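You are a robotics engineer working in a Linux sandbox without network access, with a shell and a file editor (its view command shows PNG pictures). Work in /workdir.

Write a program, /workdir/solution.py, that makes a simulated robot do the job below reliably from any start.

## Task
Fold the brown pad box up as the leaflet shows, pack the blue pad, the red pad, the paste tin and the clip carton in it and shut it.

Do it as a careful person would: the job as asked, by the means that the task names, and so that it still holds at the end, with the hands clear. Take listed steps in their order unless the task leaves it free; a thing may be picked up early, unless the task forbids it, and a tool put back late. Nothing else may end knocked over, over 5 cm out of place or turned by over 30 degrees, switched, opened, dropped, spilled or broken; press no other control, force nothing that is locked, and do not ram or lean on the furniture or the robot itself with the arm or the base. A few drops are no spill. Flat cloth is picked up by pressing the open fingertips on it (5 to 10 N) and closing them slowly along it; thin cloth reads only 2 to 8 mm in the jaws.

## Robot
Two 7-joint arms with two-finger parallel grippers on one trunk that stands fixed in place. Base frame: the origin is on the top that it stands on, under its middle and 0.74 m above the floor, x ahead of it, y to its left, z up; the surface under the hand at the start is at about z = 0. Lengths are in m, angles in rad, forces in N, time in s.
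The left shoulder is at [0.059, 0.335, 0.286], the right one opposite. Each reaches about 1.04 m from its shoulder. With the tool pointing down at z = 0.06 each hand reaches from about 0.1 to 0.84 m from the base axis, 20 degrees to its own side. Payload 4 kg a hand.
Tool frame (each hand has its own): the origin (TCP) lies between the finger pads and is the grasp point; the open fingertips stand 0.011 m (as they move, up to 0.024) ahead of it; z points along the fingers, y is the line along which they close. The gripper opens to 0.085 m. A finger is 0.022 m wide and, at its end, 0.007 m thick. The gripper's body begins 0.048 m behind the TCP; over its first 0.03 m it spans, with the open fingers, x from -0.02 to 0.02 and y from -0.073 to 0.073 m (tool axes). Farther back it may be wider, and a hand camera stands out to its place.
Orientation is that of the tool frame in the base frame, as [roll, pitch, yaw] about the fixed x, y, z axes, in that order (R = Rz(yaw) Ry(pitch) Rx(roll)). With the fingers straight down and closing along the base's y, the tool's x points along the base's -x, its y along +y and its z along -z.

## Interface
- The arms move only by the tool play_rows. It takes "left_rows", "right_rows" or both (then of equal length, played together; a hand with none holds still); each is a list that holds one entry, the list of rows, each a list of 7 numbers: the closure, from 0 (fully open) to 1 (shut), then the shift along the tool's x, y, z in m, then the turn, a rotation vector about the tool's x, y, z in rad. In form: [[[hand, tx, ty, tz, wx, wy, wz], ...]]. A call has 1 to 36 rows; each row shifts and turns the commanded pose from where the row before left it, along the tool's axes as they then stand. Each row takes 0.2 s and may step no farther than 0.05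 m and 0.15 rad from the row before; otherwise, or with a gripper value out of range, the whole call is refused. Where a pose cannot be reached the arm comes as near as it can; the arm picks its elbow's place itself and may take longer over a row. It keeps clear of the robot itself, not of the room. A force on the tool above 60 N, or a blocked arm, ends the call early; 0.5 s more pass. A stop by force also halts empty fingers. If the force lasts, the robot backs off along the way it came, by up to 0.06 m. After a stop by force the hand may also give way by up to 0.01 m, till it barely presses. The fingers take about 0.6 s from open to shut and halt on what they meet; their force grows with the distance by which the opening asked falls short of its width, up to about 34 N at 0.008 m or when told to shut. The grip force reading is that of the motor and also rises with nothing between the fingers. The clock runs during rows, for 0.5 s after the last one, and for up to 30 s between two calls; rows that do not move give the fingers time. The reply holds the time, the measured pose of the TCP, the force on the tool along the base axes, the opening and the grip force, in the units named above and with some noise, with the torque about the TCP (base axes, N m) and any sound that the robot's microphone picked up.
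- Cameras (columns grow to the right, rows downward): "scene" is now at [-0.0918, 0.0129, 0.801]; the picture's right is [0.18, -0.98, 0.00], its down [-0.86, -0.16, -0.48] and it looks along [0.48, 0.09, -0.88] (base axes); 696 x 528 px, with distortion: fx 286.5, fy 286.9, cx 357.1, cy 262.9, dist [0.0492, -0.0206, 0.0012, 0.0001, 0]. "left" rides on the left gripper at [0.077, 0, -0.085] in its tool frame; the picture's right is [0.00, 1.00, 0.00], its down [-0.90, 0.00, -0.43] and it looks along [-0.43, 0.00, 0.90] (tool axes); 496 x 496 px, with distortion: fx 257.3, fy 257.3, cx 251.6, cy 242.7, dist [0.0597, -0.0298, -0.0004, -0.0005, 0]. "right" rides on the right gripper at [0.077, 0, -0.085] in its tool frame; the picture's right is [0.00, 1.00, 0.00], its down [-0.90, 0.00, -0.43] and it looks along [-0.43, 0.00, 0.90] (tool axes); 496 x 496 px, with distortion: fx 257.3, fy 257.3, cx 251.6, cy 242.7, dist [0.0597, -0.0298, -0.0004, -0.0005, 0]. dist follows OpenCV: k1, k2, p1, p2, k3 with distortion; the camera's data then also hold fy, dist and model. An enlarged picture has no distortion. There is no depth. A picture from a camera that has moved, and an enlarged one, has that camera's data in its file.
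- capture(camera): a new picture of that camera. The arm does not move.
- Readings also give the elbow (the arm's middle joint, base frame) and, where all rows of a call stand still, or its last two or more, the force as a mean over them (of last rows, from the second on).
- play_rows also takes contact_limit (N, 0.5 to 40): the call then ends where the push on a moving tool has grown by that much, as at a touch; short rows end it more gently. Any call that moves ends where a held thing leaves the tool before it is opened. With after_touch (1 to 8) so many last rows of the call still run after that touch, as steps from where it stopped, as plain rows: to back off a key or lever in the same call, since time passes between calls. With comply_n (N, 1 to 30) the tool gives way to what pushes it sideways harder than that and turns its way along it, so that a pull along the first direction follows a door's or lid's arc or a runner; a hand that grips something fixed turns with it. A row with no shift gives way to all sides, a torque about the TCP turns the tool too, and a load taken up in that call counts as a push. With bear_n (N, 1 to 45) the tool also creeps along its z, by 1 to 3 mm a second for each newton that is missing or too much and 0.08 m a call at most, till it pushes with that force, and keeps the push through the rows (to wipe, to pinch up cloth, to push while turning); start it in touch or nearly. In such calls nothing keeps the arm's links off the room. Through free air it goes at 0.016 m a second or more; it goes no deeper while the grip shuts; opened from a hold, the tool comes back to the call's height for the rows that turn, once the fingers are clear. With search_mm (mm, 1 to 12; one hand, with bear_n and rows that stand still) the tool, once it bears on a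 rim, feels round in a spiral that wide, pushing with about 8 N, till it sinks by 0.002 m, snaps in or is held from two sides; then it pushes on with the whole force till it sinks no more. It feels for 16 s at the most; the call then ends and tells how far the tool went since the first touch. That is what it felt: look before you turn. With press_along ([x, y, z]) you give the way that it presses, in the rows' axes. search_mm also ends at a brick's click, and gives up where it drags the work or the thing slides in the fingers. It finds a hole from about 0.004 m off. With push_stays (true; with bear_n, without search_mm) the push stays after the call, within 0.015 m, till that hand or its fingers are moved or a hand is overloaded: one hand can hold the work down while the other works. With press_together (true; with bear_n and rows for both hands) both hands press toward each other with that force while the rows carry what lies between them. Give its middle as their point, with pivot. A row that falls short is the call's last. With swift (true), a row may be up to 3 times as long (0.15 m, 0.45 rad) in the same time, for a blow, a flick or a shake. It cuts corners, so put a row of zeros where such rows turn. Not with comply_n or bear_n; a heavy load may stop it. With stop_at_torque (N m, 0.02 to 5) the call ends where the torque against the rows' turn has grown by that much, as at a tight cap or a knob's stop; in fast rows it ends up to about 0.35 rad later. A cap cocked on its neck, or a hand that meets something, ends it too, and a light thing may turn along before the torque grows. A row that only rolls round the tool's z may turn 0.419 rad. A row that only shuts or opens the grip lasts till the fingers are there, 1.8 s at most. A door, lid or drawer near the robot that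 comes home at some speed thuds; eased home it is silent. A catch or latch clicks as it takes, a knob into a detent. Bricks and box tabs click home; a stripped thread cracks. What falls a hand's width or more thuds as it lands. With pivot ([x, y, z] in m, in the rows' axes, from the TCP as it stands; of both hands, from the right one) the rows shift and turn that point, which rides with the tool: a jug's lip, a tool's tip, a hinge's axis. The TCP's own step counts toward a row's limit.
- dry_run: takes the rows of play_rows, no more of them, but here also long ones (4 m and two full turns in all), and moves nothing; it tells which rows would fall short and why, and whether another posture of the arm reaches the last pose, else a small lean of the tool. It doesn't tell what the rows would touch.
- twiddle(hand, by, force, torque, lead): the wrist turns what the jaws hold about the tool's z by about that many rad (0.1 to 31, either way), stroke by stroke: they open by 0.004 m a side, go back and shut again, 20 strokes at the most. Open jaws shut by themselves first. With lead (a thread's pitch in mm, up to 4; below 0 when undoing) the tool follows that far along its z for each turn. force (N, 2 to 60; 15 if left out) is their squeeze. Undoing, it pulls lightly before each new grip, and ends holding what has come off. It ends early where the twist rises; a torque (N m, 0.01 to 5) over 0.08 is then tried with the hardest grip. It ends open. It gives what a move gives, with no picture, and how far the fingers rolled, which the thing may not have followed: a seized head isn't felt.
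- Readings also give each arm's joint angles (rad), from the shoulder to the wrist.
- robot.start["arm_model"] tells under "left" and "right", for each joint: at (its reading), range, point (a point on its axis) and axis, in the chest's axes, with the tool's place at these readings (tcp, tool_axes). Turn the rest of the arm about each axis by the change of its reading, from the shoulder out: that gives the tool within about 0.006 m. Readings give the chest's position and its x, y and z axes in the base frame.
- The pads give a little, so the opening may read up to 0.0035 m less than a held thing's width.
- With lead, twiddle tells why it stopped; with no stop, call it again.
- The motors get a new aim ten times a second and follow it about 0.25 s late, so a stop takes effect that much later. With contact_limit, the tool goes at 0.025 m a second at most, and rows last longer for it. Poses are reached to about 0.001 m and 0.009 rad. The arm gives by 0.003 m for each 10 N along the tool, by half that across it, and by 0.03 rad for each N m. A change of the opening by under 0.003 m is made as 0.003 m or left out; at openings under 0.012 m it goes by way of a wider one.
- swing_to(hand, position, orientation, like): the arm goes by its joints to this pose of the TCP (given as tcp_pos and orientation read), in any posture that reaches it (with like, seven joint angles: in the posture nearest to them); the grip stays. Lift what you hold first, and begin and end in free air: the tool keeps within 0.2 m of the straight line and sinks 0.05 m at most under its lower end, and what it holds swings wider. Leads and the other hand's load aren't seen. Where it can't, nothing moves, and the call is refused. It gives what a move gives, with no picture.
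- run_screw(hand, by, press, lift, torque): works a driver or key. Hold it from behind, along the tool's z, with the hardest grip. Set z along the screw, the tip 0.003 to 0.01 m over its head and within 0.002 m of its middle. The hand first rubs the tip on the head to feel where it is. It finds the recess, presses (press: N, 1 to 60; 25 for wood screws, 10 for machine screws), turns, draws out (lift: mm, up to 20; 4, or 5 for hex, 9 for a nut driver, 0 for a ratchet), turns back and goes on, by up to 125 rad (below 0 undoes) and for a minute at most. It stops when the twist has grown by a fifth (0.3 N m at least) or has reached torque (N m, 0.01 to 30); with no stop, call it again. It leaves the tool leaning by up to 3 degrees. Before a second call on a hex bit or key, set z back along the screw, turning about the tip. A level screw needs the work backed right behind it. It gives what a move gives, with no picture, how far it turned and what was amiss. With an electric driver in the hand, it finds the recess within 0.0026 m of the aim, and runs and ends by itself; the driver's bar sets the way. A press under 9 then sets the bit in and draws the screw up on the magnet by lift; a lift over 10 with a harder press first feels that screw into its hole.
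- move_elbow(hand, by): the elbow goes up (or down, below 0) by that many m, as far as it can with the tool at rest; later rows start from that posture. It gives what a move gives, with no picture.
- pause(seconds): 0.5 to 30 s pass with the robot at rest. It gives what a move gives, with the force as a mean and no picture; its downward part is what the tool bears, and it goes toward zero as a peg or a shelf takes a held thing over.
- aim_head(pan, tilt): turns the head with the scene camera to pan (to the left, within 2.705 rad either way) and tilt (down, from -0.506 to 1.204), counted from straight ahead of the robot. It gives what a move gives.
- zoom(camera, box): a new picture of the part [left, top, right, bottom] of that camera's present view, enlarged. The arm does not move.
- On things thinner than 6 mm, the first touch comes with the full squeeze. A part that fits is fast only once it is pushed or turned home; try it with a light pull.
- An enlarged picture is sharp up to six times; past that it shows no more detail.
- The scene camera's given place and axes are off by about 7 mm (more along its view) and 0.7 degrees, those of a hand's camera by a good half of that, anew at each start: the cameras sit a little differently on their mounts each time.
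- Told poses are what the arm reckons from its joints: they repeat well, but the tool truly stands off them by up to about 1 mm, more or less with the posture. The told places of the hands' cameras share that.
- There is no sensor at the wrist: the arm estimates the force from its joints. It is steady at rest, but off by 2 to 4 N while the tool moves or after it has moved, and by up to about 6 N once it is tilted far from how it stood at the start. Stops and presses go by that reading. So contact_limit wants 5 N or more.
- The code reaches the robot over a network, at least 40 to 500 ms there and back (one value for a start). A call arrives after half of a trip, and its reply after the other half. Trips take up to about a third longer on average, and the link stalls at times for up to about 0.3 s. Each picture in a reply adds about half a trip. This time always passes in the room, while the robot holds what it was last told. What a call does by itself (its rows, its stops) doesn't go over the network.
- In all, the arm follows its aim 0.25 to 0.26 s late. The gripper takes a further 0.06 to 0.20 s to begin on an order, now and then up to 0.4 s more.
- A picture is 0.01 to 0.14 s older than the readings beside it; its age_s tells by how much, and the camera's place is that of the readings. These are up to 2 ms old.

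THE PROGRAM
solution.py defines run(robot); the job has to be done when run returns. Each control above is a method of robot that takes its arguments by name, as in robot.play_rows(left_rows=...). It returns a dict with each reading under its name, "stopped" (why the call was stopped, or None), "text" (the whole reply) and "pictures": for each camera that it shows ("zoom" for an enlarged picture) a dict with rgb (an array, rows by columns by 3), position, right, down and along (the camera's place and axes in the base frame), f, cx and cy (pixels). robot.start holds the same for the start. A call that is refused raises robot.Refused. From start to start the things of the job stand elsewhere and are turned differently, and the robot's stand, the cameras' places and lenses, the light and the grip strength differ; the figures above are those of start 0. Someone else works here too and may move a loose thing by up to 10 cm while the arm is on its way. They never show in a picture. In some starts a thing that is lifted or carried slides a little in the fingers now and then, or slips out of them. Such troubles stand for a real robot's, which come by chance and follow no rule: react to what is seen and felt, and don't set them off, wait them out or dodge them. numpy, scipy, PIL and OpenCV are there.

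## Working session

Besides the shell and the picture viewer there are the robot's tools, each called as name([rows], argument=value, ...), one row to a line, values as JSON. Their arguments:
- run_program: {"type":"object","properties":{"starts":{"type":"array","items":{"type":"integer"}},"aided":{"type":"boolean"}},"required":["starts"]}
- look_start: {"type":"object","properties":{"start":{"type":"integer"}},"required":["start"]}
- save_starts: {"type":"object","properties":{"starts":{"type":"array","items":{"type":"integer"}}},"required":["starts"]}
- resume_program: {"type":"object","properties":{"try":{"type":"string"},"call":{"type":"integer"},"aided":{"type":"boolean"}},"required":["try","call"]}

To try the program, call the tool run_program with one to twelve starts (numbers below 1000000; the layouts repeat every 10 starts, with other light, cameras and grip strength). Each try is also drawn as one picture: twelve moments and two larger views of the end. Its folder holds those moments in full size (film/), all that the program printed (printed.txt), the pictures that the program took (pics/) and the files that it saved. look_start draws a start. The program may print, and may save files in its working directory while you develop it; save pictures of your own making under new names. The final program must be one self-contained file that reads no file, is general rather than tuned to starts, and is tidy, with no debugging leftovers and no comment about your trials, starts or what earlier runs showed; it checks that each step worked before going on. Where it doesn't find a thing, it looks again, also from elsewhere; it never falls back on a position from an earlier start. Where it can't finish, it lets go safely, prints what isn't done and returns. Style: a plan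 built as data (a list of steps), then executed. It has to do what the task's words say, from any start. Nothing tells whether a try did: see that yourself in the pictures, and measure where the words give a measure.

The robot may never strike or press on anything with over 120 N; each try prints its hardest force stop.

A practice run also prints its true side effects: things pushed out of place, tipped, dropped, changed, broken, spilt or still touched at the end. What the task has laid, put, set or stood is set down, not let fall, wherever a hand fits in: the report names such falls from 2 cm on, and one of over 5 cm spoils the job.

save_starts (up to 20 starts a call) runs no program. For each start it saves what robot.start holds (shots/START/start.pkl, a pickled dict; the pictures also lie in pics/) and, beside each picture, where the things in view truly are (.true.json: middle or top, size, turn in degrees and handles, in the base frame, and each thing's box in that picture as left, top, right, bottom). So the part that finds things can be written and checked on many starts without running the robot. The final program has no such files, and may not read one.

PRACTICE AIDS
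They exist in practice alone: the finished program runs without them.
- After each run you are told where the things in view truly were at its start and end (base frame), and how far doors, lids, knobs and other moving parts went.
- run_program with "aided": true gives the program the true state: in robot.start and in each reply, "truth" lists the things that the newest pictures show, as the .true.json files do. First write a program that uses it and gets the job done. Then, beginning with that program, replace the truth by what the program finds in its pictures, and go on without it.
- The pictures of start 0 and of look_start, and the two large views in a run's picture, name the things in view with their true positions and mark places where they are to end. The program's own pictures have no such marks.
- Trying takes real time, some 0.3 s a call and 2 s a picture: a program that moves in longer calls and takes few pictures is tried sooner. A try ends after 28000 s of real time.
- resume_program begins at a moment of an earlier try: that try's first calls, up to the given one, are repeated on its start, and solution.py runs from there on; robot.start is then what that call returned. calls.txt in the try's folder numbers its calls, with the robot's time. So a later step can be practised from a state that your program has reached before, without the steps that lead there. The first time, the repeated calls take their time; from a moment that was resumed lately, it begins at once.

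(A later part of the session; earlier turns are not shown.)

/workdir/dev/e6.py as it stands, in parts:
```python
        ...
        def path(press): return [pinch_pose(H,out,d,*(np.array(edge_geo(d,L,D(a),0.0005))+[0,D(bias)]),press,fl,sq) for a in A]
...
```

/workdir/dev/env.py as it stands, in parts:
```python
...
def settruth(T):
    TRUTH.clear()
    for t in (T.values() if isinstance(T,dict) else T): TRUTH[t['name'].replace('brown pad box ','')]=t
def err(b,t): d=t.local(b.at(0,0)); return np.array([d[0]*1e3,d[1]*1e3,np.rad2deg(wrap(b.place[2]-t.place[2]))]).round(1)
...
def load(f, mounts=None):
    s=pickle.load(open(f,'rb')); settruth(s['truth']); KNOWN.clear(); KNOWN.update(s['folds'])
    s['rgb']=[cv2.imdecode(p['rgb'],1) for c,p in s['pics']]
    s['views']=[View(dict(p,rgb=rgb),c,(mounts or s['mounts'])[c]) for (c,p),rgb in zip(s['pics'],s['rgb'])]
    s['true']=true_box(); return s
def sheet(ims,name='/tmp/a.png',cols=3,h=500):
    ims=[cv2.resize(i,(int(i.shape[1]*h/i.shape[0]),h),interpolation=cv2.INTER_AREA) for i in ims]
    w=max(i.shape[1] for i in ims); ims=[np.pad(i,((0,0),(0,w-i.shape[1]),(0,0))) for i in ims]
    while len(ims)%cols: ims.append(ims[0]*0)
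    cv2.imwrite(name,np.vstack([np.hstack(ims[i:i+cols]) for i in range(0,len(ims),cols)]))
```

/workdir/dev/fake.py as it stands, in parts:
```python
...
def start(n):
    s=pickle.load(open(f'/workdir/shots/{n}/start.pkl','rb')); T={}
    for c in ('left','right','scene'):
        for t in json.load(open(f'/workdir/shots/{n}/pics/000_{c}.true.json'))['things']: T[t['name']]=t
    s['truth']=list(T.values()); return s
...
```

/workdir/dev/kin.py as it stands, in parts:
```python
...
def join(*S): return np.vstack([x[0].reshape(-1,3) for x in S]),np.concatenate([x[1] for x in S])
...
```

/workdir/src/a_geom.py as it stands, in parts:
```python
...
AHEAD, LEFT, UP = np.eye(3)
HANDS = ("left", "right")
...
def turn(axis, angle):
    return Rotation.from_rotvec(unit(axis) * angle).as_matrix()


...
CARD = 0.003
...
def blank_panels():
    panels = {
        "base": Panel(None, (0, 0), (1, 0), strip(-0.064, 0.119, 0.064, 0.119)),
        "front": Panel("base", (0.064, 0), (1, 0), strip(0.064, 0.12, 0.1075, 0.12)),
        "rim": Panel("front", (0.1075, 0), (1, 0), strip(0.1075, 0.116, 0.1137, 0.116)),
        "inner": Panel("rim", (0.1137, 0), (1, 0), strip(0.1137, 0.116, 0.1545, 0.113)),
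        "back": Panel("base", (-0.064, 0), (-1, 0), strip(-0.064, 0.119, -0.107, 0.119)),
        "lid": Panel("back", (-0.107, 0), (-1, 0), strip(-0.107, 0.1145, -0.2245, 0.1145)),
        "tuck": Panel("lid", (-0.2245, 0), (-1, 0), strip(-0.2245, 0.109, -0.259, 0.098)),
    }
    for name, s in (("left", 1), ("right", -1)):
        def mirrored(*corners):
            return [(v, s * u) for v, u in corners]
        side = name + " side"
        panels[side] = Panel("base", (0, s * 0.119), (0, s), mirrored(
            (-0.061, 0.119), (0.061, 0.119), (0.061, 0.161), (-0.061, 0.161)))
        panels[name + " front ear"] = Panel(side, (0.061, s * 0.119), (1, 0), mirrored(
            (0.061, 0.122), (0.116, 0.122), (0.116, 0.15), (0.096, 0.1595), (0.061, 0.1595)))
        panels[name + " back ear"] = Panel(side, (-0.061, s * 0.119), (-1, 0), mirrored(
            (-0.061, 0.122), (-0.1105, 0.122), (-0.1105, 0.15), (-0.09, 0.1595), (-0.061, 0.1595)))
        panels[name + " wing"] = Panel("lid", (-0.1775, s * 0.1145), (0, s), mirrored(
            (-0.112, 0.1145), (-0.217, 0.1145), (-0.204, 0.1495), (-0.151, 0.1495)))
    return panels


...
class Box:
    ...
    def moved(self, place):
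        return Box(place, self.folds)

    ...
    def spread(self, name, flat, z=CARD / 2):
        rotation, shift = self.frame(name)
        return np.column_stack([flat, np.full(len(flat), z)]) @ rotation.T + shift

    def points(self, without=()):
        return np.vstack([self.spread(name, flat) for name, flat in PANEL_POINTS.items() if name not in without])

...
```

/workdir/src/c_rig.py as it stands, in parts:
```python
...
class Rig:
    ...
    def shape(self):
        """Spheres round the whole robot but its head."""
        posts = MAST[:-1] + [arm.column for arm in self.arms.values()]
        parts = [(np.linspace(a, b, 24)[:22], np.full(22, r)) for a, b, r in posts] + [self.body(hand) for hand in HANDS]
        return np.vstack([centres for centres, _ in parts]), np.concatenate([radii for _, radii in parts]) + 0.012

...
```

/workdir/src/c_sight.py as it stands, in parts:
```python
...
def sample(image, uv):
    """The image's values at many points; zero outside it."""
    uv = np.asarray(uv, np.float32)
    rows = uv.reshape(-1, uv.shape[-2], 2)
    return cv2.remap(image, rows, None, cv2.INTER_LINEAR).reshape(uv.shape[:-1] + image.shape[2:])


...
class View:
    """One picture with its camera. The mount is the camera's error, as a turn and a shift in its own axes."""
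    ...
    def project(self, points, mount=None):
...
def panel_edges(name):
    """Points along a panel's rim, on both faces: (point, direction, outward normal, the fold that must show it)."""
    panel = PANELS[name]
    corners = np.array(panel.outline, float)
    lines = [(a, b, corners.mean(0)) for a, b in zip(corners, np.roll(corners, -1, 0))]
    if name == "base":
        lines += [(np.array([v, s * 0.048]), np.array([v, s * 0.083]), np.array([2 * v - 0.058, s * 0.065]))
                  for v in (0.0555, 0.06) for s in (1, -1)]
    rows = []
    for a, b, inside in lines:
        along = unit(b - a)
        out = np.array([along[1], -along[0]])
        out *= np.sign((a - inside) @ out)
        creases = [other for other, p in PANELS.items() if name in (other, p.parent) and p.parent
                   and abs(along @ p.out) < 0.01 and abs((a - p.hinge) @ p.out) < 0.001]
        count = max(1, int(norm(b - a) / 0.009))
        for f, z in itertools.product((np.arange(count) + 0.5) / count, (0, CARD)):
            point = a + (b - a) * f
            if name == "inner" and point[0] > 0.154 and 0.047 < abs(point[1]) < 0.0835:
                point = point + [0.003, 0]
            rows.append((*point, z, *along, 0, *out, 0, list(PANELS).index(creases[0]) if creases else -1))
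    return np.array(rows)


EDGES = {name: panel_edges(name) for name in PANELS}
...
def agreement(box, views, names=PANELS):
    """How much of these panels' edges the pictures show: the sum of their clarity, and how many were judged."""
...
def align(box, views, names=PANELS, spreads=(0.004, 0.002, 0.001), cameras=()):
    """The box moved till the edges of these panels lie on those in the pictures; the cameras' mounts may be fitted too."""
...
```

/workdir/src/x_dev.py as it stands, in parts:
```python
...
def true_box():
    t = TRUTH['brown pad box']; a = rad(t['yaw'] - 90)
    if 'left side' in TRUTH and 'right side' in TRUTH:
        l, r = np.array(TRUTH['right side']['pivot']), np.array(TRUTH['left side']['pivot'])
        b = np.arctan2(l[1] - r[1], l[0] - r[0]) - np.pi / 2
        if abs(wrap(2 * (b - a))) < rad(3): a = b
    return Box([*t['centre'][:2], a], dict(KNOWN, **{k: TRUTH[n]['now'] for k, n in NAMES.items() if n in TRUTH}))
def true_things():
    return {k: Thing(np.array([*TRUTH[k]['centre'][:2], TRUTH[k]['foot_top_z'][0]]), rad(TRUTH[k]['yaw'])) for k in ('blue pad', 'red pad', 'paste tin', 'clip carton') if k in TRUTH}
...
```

View /tmp/a.png

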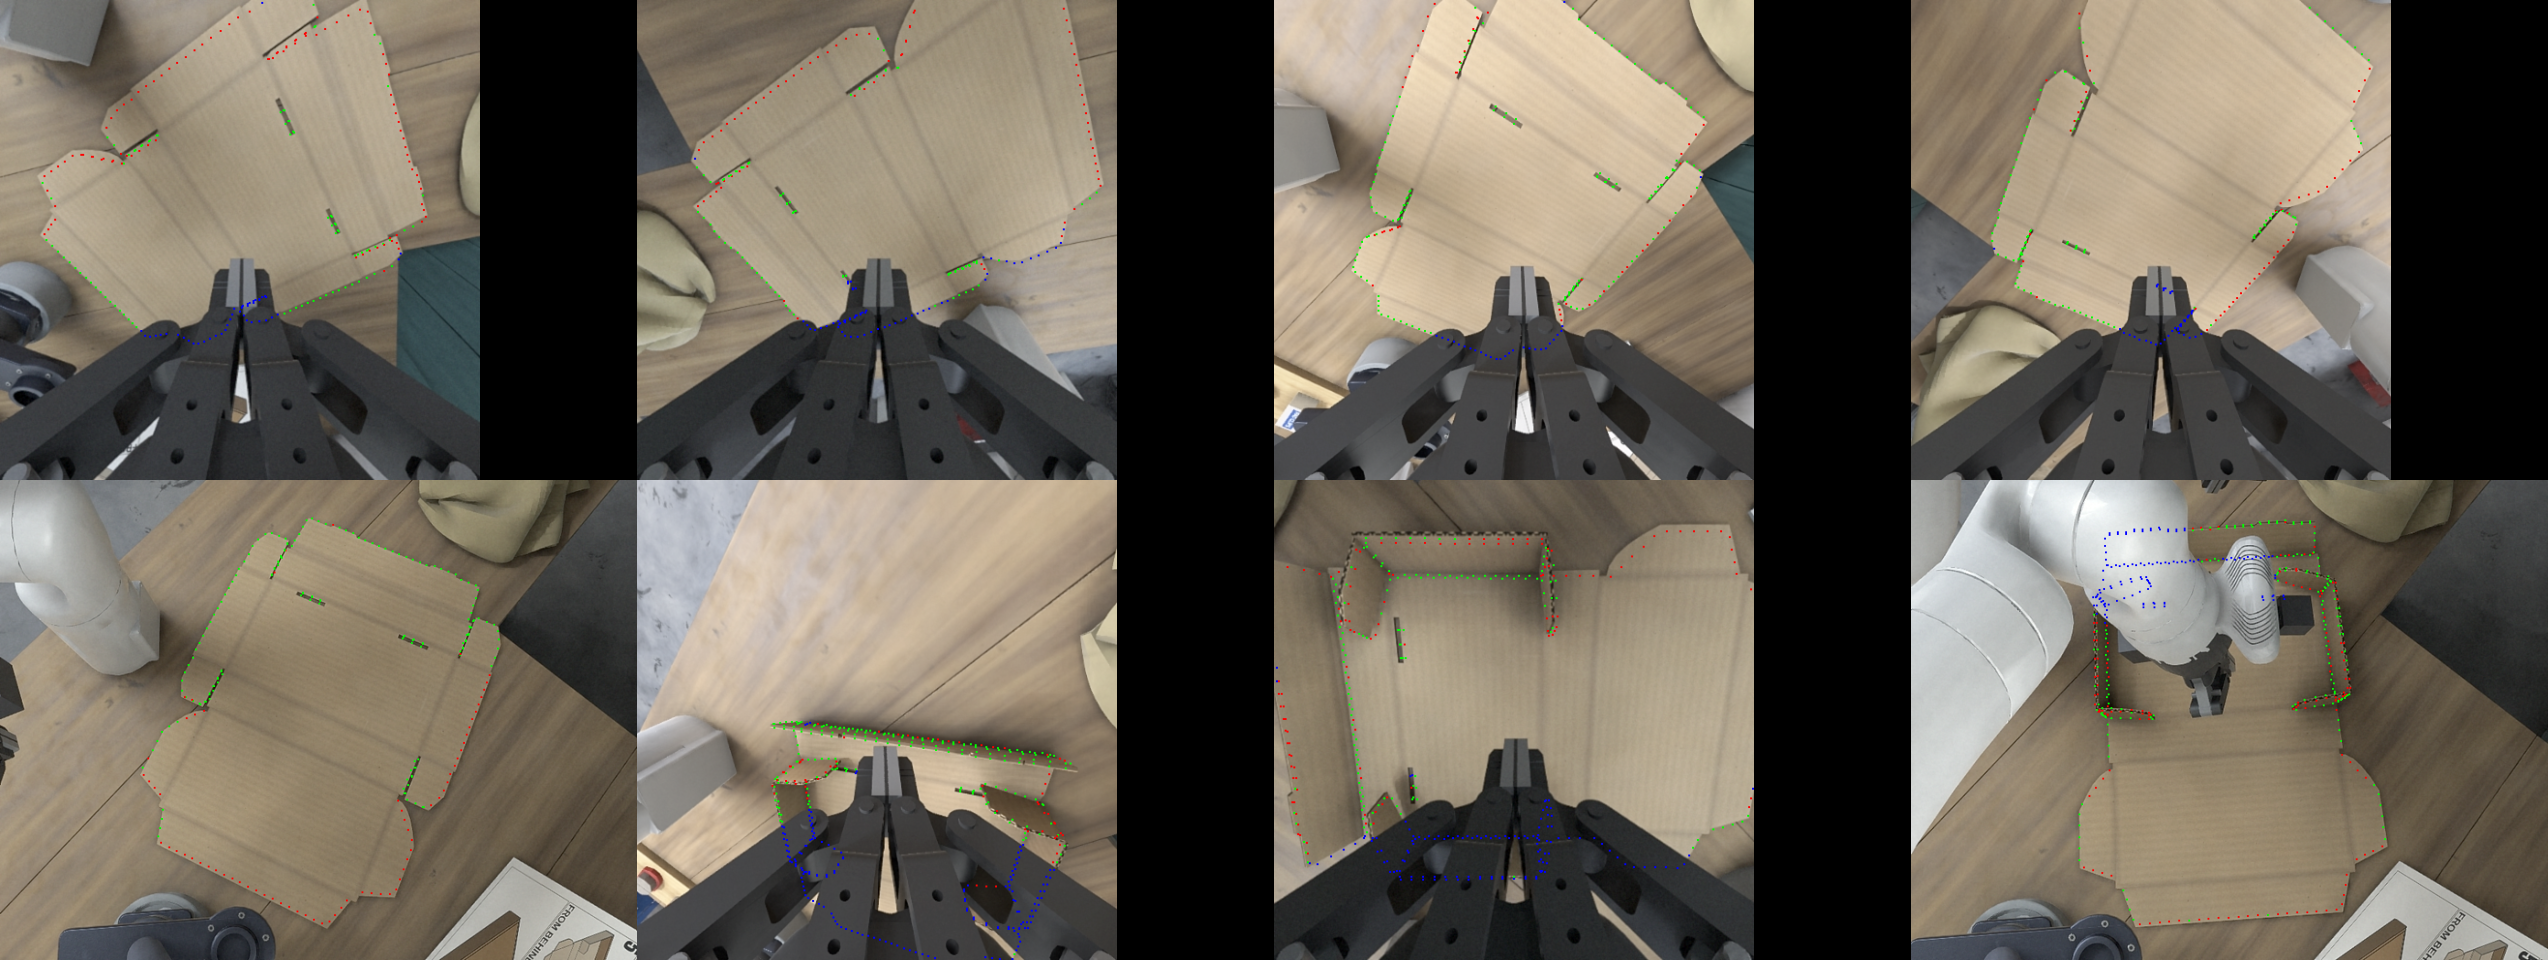

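```bash
cd /workdir; cat > /tmp/v2.py <<'E'
import sys; sys.path.insert(0,'/workdir/dev')
from env import *
for run in ('046_start14','052_start13','052_start15','052_start16','052_start17'):
    fs=sorted(glob.glob(f'/workdir/runs/{run}/snap_*calib.pkl'))
    m={c:np.zeros(6) for c in ('scene',*HANDS)}
    s=load(fs[-1],m); t0=time.time()
    b=align(s['true'].moved(s['true'].place+[0.005,-0.005,0.02]),s['views'],spreads=(0.007,0.005,0.004,0.003,0.002,0.001,0.001),cameras=list(m))
    print(run,err(b,s['true']),agreement(b,s['views']),'%.1fs'%(time.time()-t0),{c:(v*1e3).round().astype(int).tolist() for c,v in m.items()})
    if run=='052_start13':
        V,U=np.meshgrid(np.arange(-0.27,0.17,0.0004),np.arange(0.17,-0.0,-0.0004))
        P=b.spread('base',np.c_[V.ravel(),U.ravel()],CARD).reshape(*V.shape,3)
        ims=[]
        for k,sg in ((3,1),(1,-1)):
            P=b.spread('base',np.c_[V.ravel(),sg*U.ravel()],CARD).reshape(*V.shape,3)
            im=sample(s['rgb'][k],s['views'][k].project(P))[:,:,::-1].copy()
            for n,rows in EDGES.items():
                for r in rows:
                    if r[1]*sg>0 and r[9]<0: cv2.circle(im,(int(round((r[0]+0.27)/0.0004)),int(round((0.17-sg*r[1])/0.0004))),1,(0,0,255),-1)
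            ims.append(im)
        cv2.imwrite('/tmp/a.png',np.vstack(ims))
E
OMP_NUM_THREADS=1 python3 /tmp/v2.py
```

```text
046_start14 [-0.3  0.4  0.1] [871.037 945.   ] 0.2s {'scene': [0, 0, 6, -3, 2, -5], 'left': [1, -2, -5, -5, 1, -1], 'right': [-5, 3, -4, 0, 1, -2]}
052_start13 [-0.2  0.4  0. ] [863.901 926.   ] 0.4s {'scene': [3, 1, 1, -2, 1, 5], 'left': [-3, -4, 4, 2, 2, 3], 'right': [8, 4, -7, -2, 0, 1]}
052_start15 [ 1.  -0.2  0.2] [ 925.749 1009.   ] 0.4s {'scene': [2, 3, -2, 2, -3, 6], 'left': [1, -10, 2, 1, -3, 4], 'right': [-2, -1, -1, -4, 0, 5]}
052_start16 [ 0.8 -0.5  0.1] [855.652 923.   ] 0.4s {'scene': [-7, 8, 3, 6, -2, 9], 'left': [3, -6, -9, 1, 0, -2], 'right': [5, -1, 10, -1, 5, 8]}
052_start17 [-0.9  0.4  0.3] [863.533 936.   ] 0.3s {'scene': [-5, 0, 4, -1, 0, 9], 'left': [1, 3, -4, 0, 0, -1], 'right': [-1, 6, -1, 3, 4, 4]}
```

View /tmp/a.png

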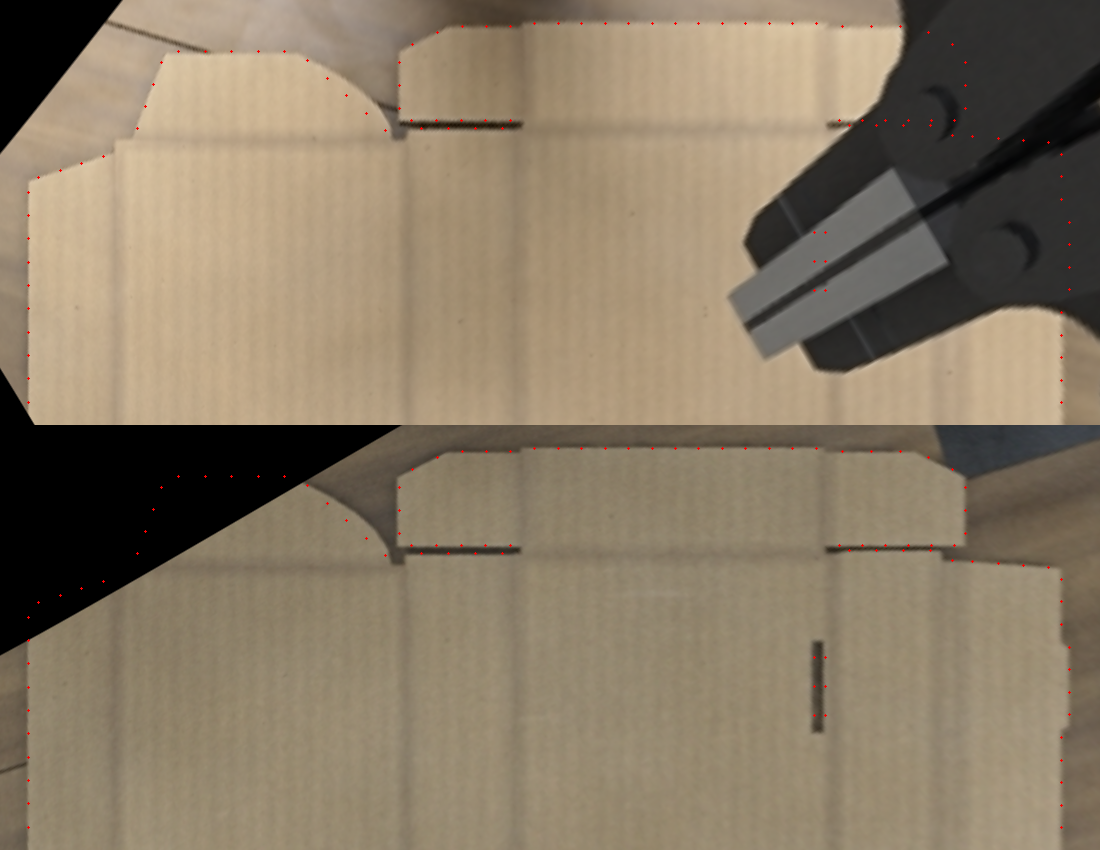

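```bash
cd /workdir; python3 - <<'E'
p='src/a_geom.py'; s=open(p).read()
s=s.replace("(-0.112, 0.1145), (-0.217, 0.1145), (-0.204, 0.1495), (-0.151, 0.1495)))","(-0.112, 0.1145), (-0.217, 0.1145), (-0.2035, 0.149), (-0.151, 0.149), (-0.135, 0.141), (-0.121, 0.1285)))")
open(p,'w').write(s)
p='src/c_sight.py'; s=open(p).read()
s=s.replace("(np.array([v, s * 0.048]), np.array([v, s * 0.083]), np.array([2 * v - 0.058, s * 0.065]))","(np.array([v, s * 0.047]), np.array([v, s * 0.0835]), np.array([2 * v - 0.057, s * 0.065]))").replace("for v in (0.0555, 0.06)","for v in (0.055, 0.0595)")
open(p,'w').write(s)
E
cat > /tmp/v3.py <<'E'
import sys; sys.path.insert(0,'/workdir/dev')
from env import *
ims=[]
for f in ('0015_board','0730_thing','0732_near','0736_held','0775_thing','0781_held','0799_thing','0815_look'):
    s=load(f'/workdir/runs/052_start13/snap_{f}.pkl')
    ims+=[s['rgb'][-1][:,:,::-1]]
sheet([i[:, (i.shape[1]-i.shape[0])//2:][:, :i.shape[0]] for i in ims],cols=4,h=400)
for k in ('blue pad','red pad','paste tin','clip carton'): print(s['truth'][k])
E
python3 /tmp/v3.py
```

```text
{'name': 'blue pad', 'centre': [-0.204, -0.277, 0.012], 'size': [0.098, 0.045, 0.018], 'yaw': 90.0, 'tilt': 0, 'foot_top_z': [0.003, 0.021]}
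{'name': 'red pad', 'centre': [-0.203, -0.172, 0.012], 'size': [0.098, 0.045, 0.018], 'yaw': 90.0, 'tilt': 0, 'foot_top_z': [0.003, 0.021]}
{'name': 'paste tin', 'centre': [-0.153, -0.17, 0.014], 'size': [0.044, 0.044, 0.022], 'yaw': 57.0, 'tilt': 0, 'foot_top_z': [0.003, 0.025]}
{'name': 'clip carton', 'centre': [-0.155, -0.26, 0.014], 'size': [0.07, 0.036, 0.022], 'yaw': 90.0, 'tilt': 0, 'foot_top_z': [0.003, 0.025]}
```

View /tmp/a.png

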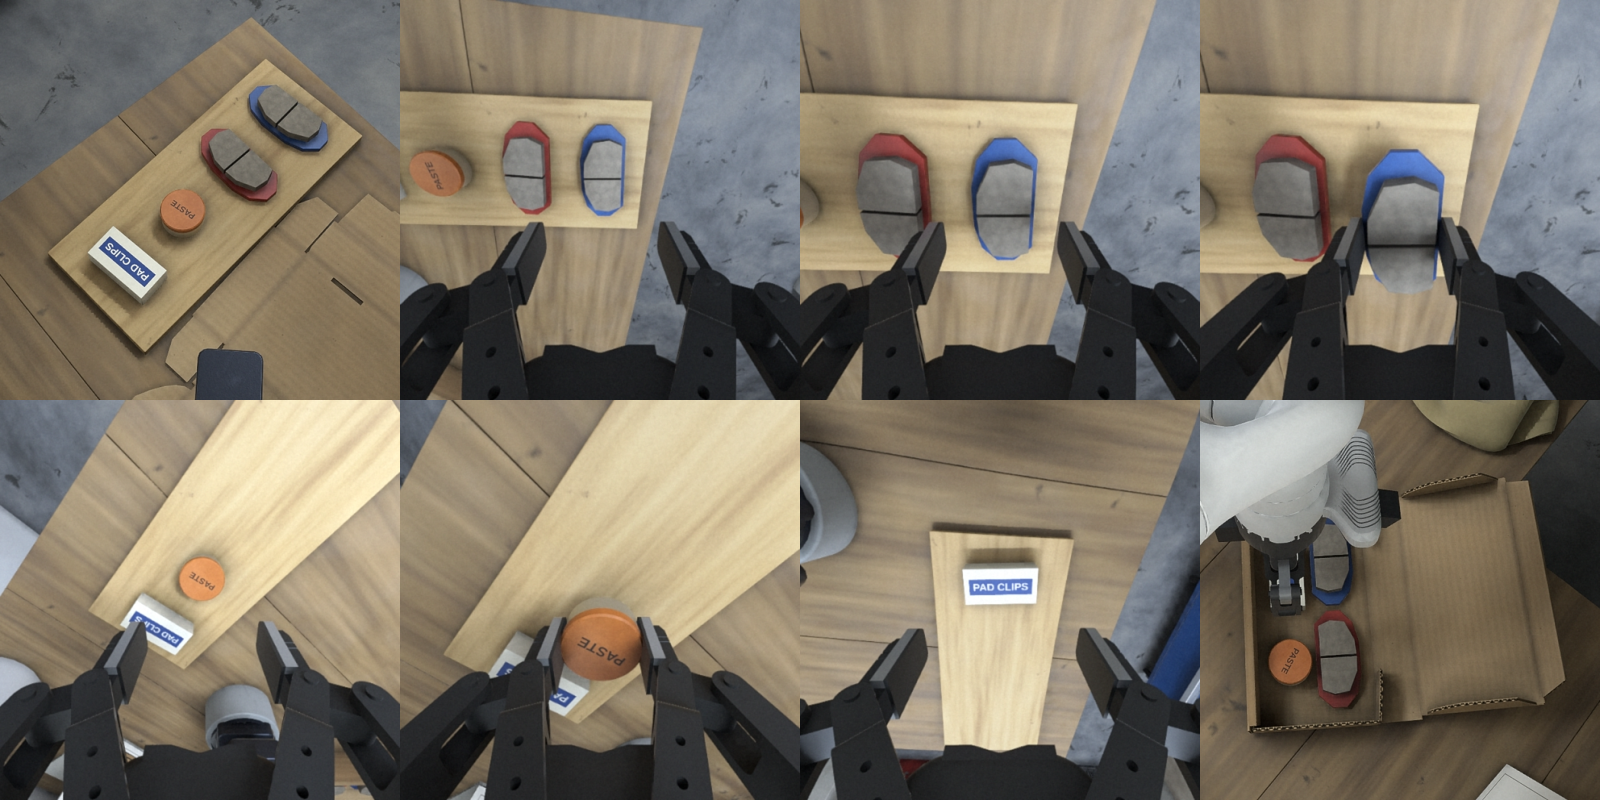

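```bash
cd /workdir; cat > /tmp/v4.py <<'E'
import sys; sys.path.insert(0,'/workdir/dev')
from env import *
def calibrated(run):
    m={c:np.zeros(6) for c in ('scene',*HANDS)}
    s=load(sorted(glob.glob(f'/workdir/runs/{run}/snap_*calib.pkl'))[-1],m)
    align(s['true'],s['views'],spreads=(0.007,0.005,0.004,0.003,0.002,0.001,0.001),cameras=list(m)); return m
ims=[]
for run in ('046_start14','052_start13','052_start15','052_start16'):
    m=calibrated(run)
    fs=sorted(glob.glob(f'/workdir/runs/{run}/snap_*near.pkl'))
    for f,name,zs in zip(fs,('blue pad','red pad','paste tin','clip carton'),((0.005,0.018),(0.005,0.018),(0.022,),(0.022,))):
        s=load(f,m); t=true_things()[name]; v=s['views'][0]
        if run=='052_start13' or run=='052_start16' and 'pad' in name:
          for z in zs:
            X,Y=np.meshgrid(np.arange(-150,150)*0.0004,np.arange(-80,80)*0.0004)
            P=np.dstack([X,Y,X*0+z])@turn(UP,t.heading).T+t.at
            im=sample(s['rgb'][0],v.project(P))[:,:,::-1].copy(); im[::25,::25]=(0,255,0); im[5::25,::25]=(0,0,255); im[::25,::25]=im[1::25,::25]; ims.append(im)
        pts={'blue pad':[(0.044,0,0.005),(-0.044,0,0.005),(0.015,0,0.018)],'red pad':[(0.044,0,0.005),(-0.044,0,0.005),(0.015,0,0.018)],'paste tin':[(0.012,0.012,0.022),(0.04,0,0)],'clip carton':[(0,0.014,0.022),(0.024,0.007,0.022)]}[name]
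        uv=v.project(np.array(pts)@turn(UP,t.heading).T+t.at)
        print(run,name,np.c_[sample(v.tint,uv),sample(v.light,uv).mean(-1)].round(2).tolist())
sheet(ims,cols=4,h=240)
E
OMP_NUM_THREADS=1 python3 /tmp/v4.py | sed 's/\([0-9]\.[0-9][0-9]\)[0-9]*/\1/g'
```

```text
052_start13 blue pad [[-0.34, -0.49, 4.84], [-0.02, -0.03, 5.03], [0.00, 0.00, 4.88]]
052_start13 red pad [[0.01, 0.00, 5.01], [0.68, -0.01, 4.73], [-0.0, 0.01, 4.80]]
052_start13 paste tin [[0.36, 0.36, 4.92], [0.10, 0.23, 5.17]]
052_start13 clip carton [[-0.02, -0.00, 5.55], [-0.20, -0.43, 4.88]]
052_start15 blue pad [[0.05, 0.10, 5.13], [-0.34, -0.41, 4.84], [0.07, 0.14, 4.94]]
052_start15 red pad [[0.10, 0.14, 5.03], [0.86, 0.14, 4.61], [0.07, 0.14, 4.82]]
052_start15 paste tin [[0.44, 0.50, 4.94], [0.18, 0.37, 5.11]]
052_start15 clip carton [[0.01, 0.09, 5.51], [-0.03, -0.10, 5.11]]
052_start16 blue pad [[-0.31, -0.44, 4.94], [0.10, 0.09, 4.86], [0.07, 0.09, 5.13]]
052_start16 red pad [[0.11, 0.07, 4.98], [0.75, 0.05, 4.46], [0.07, 0.07, 4.82]]
052_start16 paste tin [[0.33, 0.20, 4.96], [0.17, 0.28, 4.98]]
052_start16 clip carton [[0.05, 0.07, 5.28], [-0.03, -0.15, 4.82]]
```

View /tmp/a.png

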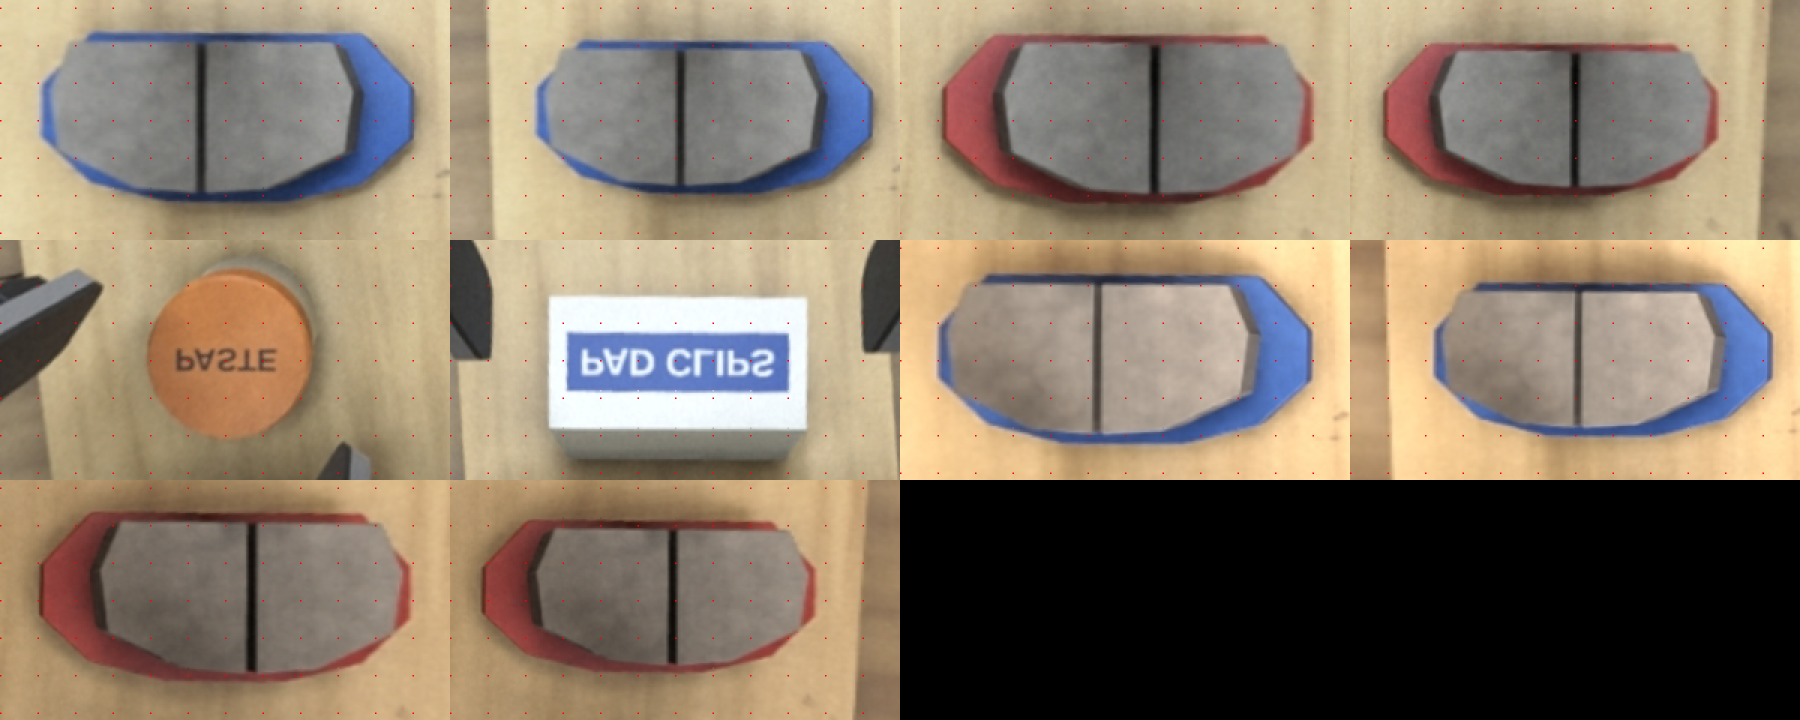

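```bash
cd /workdir; cat dev/fake.py dev/vis.py | head -32; cat > /tmp/v5.py <<'E'
import sys; sys.path.insert(0,'/workdir/dev')
from env import *
for n in range(20):
    st=fake.start(n); settruth(st['truth']); out=[]
    for c in ('scene','left','right'):
        v=View(st['pictures'][c],c,np.zeros(6))
        if c=='scene':
            b=true_box(); uv=v.project(b.points()); t=np.median(sample(v.tint,uv),0); out.append('card %.2f %.2f L%.1f'%(*t,np.median(sample(v.light,uv))))
            th=true_things()['paste tin']; uv=v.project(th.at+[[0.008,0.008,0.022],[-0.008,0.008,0.022],[0.008,-0.008,0.022],[-0.008,-0.008,0.022]]); out.append('tin %.2f %.2f'%tuple(np.median(sample(v.tint,uv),0)))
            out.append('brown %.2f %.2f'%tuple(np.median(v.tint[v.brown],0)))
        else: out.append('grip %.2f %.2f L%.1f brown %.2f %.2f'%(*np.median(v.tint[440:490,190:300].reshape(-1,2),0),np.median(v.light[440:490,190:300]),*np.median(v.tint[v.brown],0)))
    print(n,' | '.join(out))
E
OMP_NUM_THREADS=1 python3 /tmp/v5.py
```

```text
"""kinematic stand-in for offline checks"""
import pickle, json, sys, importlib.util, numpy as np
from scipy.spatial.transform import Rotation
def load():
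    spec=importlib.util.spec_from_file_location('sol','/workdir/solution.py'); m=importlib.util.module_from_spec(spec); spec.loader.exec_module(m); return m
def start(n):
    s=pickle.load(open(f'/workdir/shots/{n}/start.pkl','rb')); T={}
    for c in ('left','right','scene'):
        for t in json.load(open(f'/workdir/shots/{n}/pics/000_{c}.true.json'))['things']: T[t['name']]=t
    s['truth']=list(T.values()); return s
class Fake:
    class Refused(Exception): pass
    def __init__(s,n): s.start=start(n)
import json, cv2, numpy as np
def load(path):
    d=json.load(open(path.replace('.png','.json'))); d={k:(np.array(v) if isinstance(v,list) else v) for k,v in d.items()}
    d['rgb']=cv2.imread(path)[:,:,::-1].copy(); return d
def project(pic,P):
    P=np.asarray(P,float)-pic['position']; z=P@pic['along']; x=(P@pic['right'])/z; y=(P@pic['down'])/z
    if pic.get('dist') is not None:
        k1,k2,p1,p2,k3=pic['dist']; r=x*x+y*y; s=1+k1*r+k2*r*r+k3*r**3
        x,y=x*s+2*p1*x*y+p2*(r+2*x*x), y*s+p1*(r+2*y*y)+2*p2*x*y
    return np.stack([pic['f']*x+pic['cx'],pic.get('fy',pic['f'])*y+pic['cy']],-1)
def ray(pic,uv):
    K=np.array([[pic['f'],0,pic['cx']],[0,pic.get('fy',pic['f']),pic['cy']],[0,0,1]])
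    n=cv2.undistortPoints(np.array(uv,float).reshape(-1,1,2),K,pic.get('dist')).reshape(-1,2)
    d=n[:,:1]*pic['right']+n[:,1:]*pic['down']+pic['along']; return d/np.linalg.norm(d,axis=1,keepdims=True)
def ortho(pic,o,ex,ey,xr,yr,res):
    xs=np.arange(xr[0],xr[1],res); ys=np.arange(yr[0],yr[1],res); X,Y=np.meshgrid(xs,ys)
    P=np.asarray(o)+X[...,None]*ex+Y[...,None]*ey; uv=project(pic,P).astype(np.float32)
    return cv2.remap(pic['rgb'],uv[...,0],uv[...,1],cv2.INTER_CUBIC)
0 card 0.20 0.33 L4.5 | tin 0.49 0.53 | brown 0.19 0.31 | grip 0.07 0.09 L5.0 brown 0.19 0.35 | grip 0.09 0.10 L4.4 brown 0.22 0.34
1 card 0.20 0.27 L4.5 | tin 0.43 0.38 | brown 0.21 0.27 | grip 0.07 0.04 L4.3 brown 0.22 0.32 | grip 0.08 0.06 L4.2 brown 0.23 0.32
2 card 0.20 0.29 L4.5 | tin 0.34 0.38 | brown 0.19 0.27 | grip 0.08 0.08 L4.3 brown 0.20 0.30 | grip 0.06 0.07 L4.4 brown 0.17 0.27
3 card 0.12 0.22 L4.5 | tin 0.41 0.41 | brown 0.14 0.23 | grip 0.02 -0.04 L4.4 brown 0.19 0.26 | grip 0.01 -0.05 L4.6 brown 0.13 0.11
4 card 0.22 0.31 L4.7 | tin 0.46 0.41 | brown 0.22 0.30 | grip 0.07 0.07 L4.3 brown 0.21 0.33 | grip 0.12 0.11 L4.1 brown 0.16 0.16
5 card 0.19 0.29 L4.6 | tin 0.44 0.41 | brown 0.19 0.29 | grip 0.11 0.12 L4.5 brown 0.11 0.12 | grip 0.07 0.08 L4.3 brown 0.19 0.27
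6 card 0.19 0.32 L4.5 | tin 0.47 0.51 | brown 0.19 0.32 | grip 0.03 0.05 L4.5 brown 0.17 0.31 | grip 0.02 0.05 L4.3 brown 0.17 0.30
7 card 0.20 0.30 L4.9 | tin 0.41 0.48 | brown 0.22 0.31 | grip 0.09 0.05 L4.2 brown 0.20 0.24 | grip 0.09 0.09 L4.3 brown 0.19 0.25
8 card 0.12 0.21 L4.7 | tin 0.37 0.36 | brown 0.14 0.23 | grip 0.02 0.00 L4.1 brown 0.14 0.23 | grip 0.04 0.04 L4.7 brown 0.17 0.21
9 card 0.21 0.29 L4.6 | tin 0.44 0.34 | brown 0.21 0.28 | grip 0.07 0.05 L4.6 brown 0.19 0.30 | grip 0.03 0.04 L4.6 brown 0.16 0.27
10 card 0.15 0.28 L4.5 | tin 0.37 0.33 | brown 0.16 0.28 | grip -0.06 -0.07 L4.4 brown 0.14 0.26 | grip -0.03 -0.06 L4.3 brown 0.17 0.28
11 card 0.20 0.30 L4.9 | tin 0.47 0.46 | brown 0.21 0.29 | grip 0.06 0.05 L4.5 brown 0.17 0.27 | grip 0.06 0.06 L3.9 brown 0.18 0.29
12 card 0.19 0.27 L5.0 | tin 0.45 0.47 | brown 0.22 0.27 | grip 0.09 0.08 L4.6 brown 0.15 0.27 | grip 0.07 0.07 L4.4 brown 0.19 0.29
13 card 0.12 0.24 L4.9 | tin 0.36 0.34 | brown 0.14 0.24 | grip -0.03 -0.03 L4.0 brown 0.10 0.18 | grip -0.00 -0.01 L4.1 brown 0.14 0.22
14 card 0.12 0.20 L4.7 | tin 0.40 0.35 | brown 0.13 0.21 | grip 0.01 -0.00 L4.4 brown 0.16 0.23 | grip -0.02 -0.01 L4.2 brown 0.14 0.24
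15 card 0.13 0.27 L5.0 | tin 0.43 0.49 | brown 0.16 0.28 | grip 0.02 0.06 L4.2 brown 0.17 0.31 | grip -0.00 0.03 L4.3 brown 0.13 0.20
16 card 0.17 0.29 L4.6 | tin 0.36 0.38 | brown 0.17 0.29 | grip 0.01 -0.03 L4.8 brown 0.19 0.28 | grip 0.01 -0.03 L4.2 brown 0.19 0.27
17 card 0.15 0.21 L4.8 | tin 0.42 0.38 | brown 0.17 0.22 | grip 0.01 0.01 L4.6 brown 0.12 0.19 | grip 0.02 -0.01 L4.3 brown 0.17 0.24
18 card 0.16 0.30 L4.9 | tin 0.46 0.59 | brown 0.18 0.31 | grip -0.02 0.03 L4.4 brown 0.14 0.31 | grip 0.06 0.06 L4.4 brown 0.20 0.28
19 card 0.18 0.30 L4.6 | tin 0.46 0.44 | brown 0.18 0.30 | grip 0.08 0.07 L4.4 brown 0.22 0.33 | grip 0.06 0.07 L4.1 brown 0.19 0.31
```

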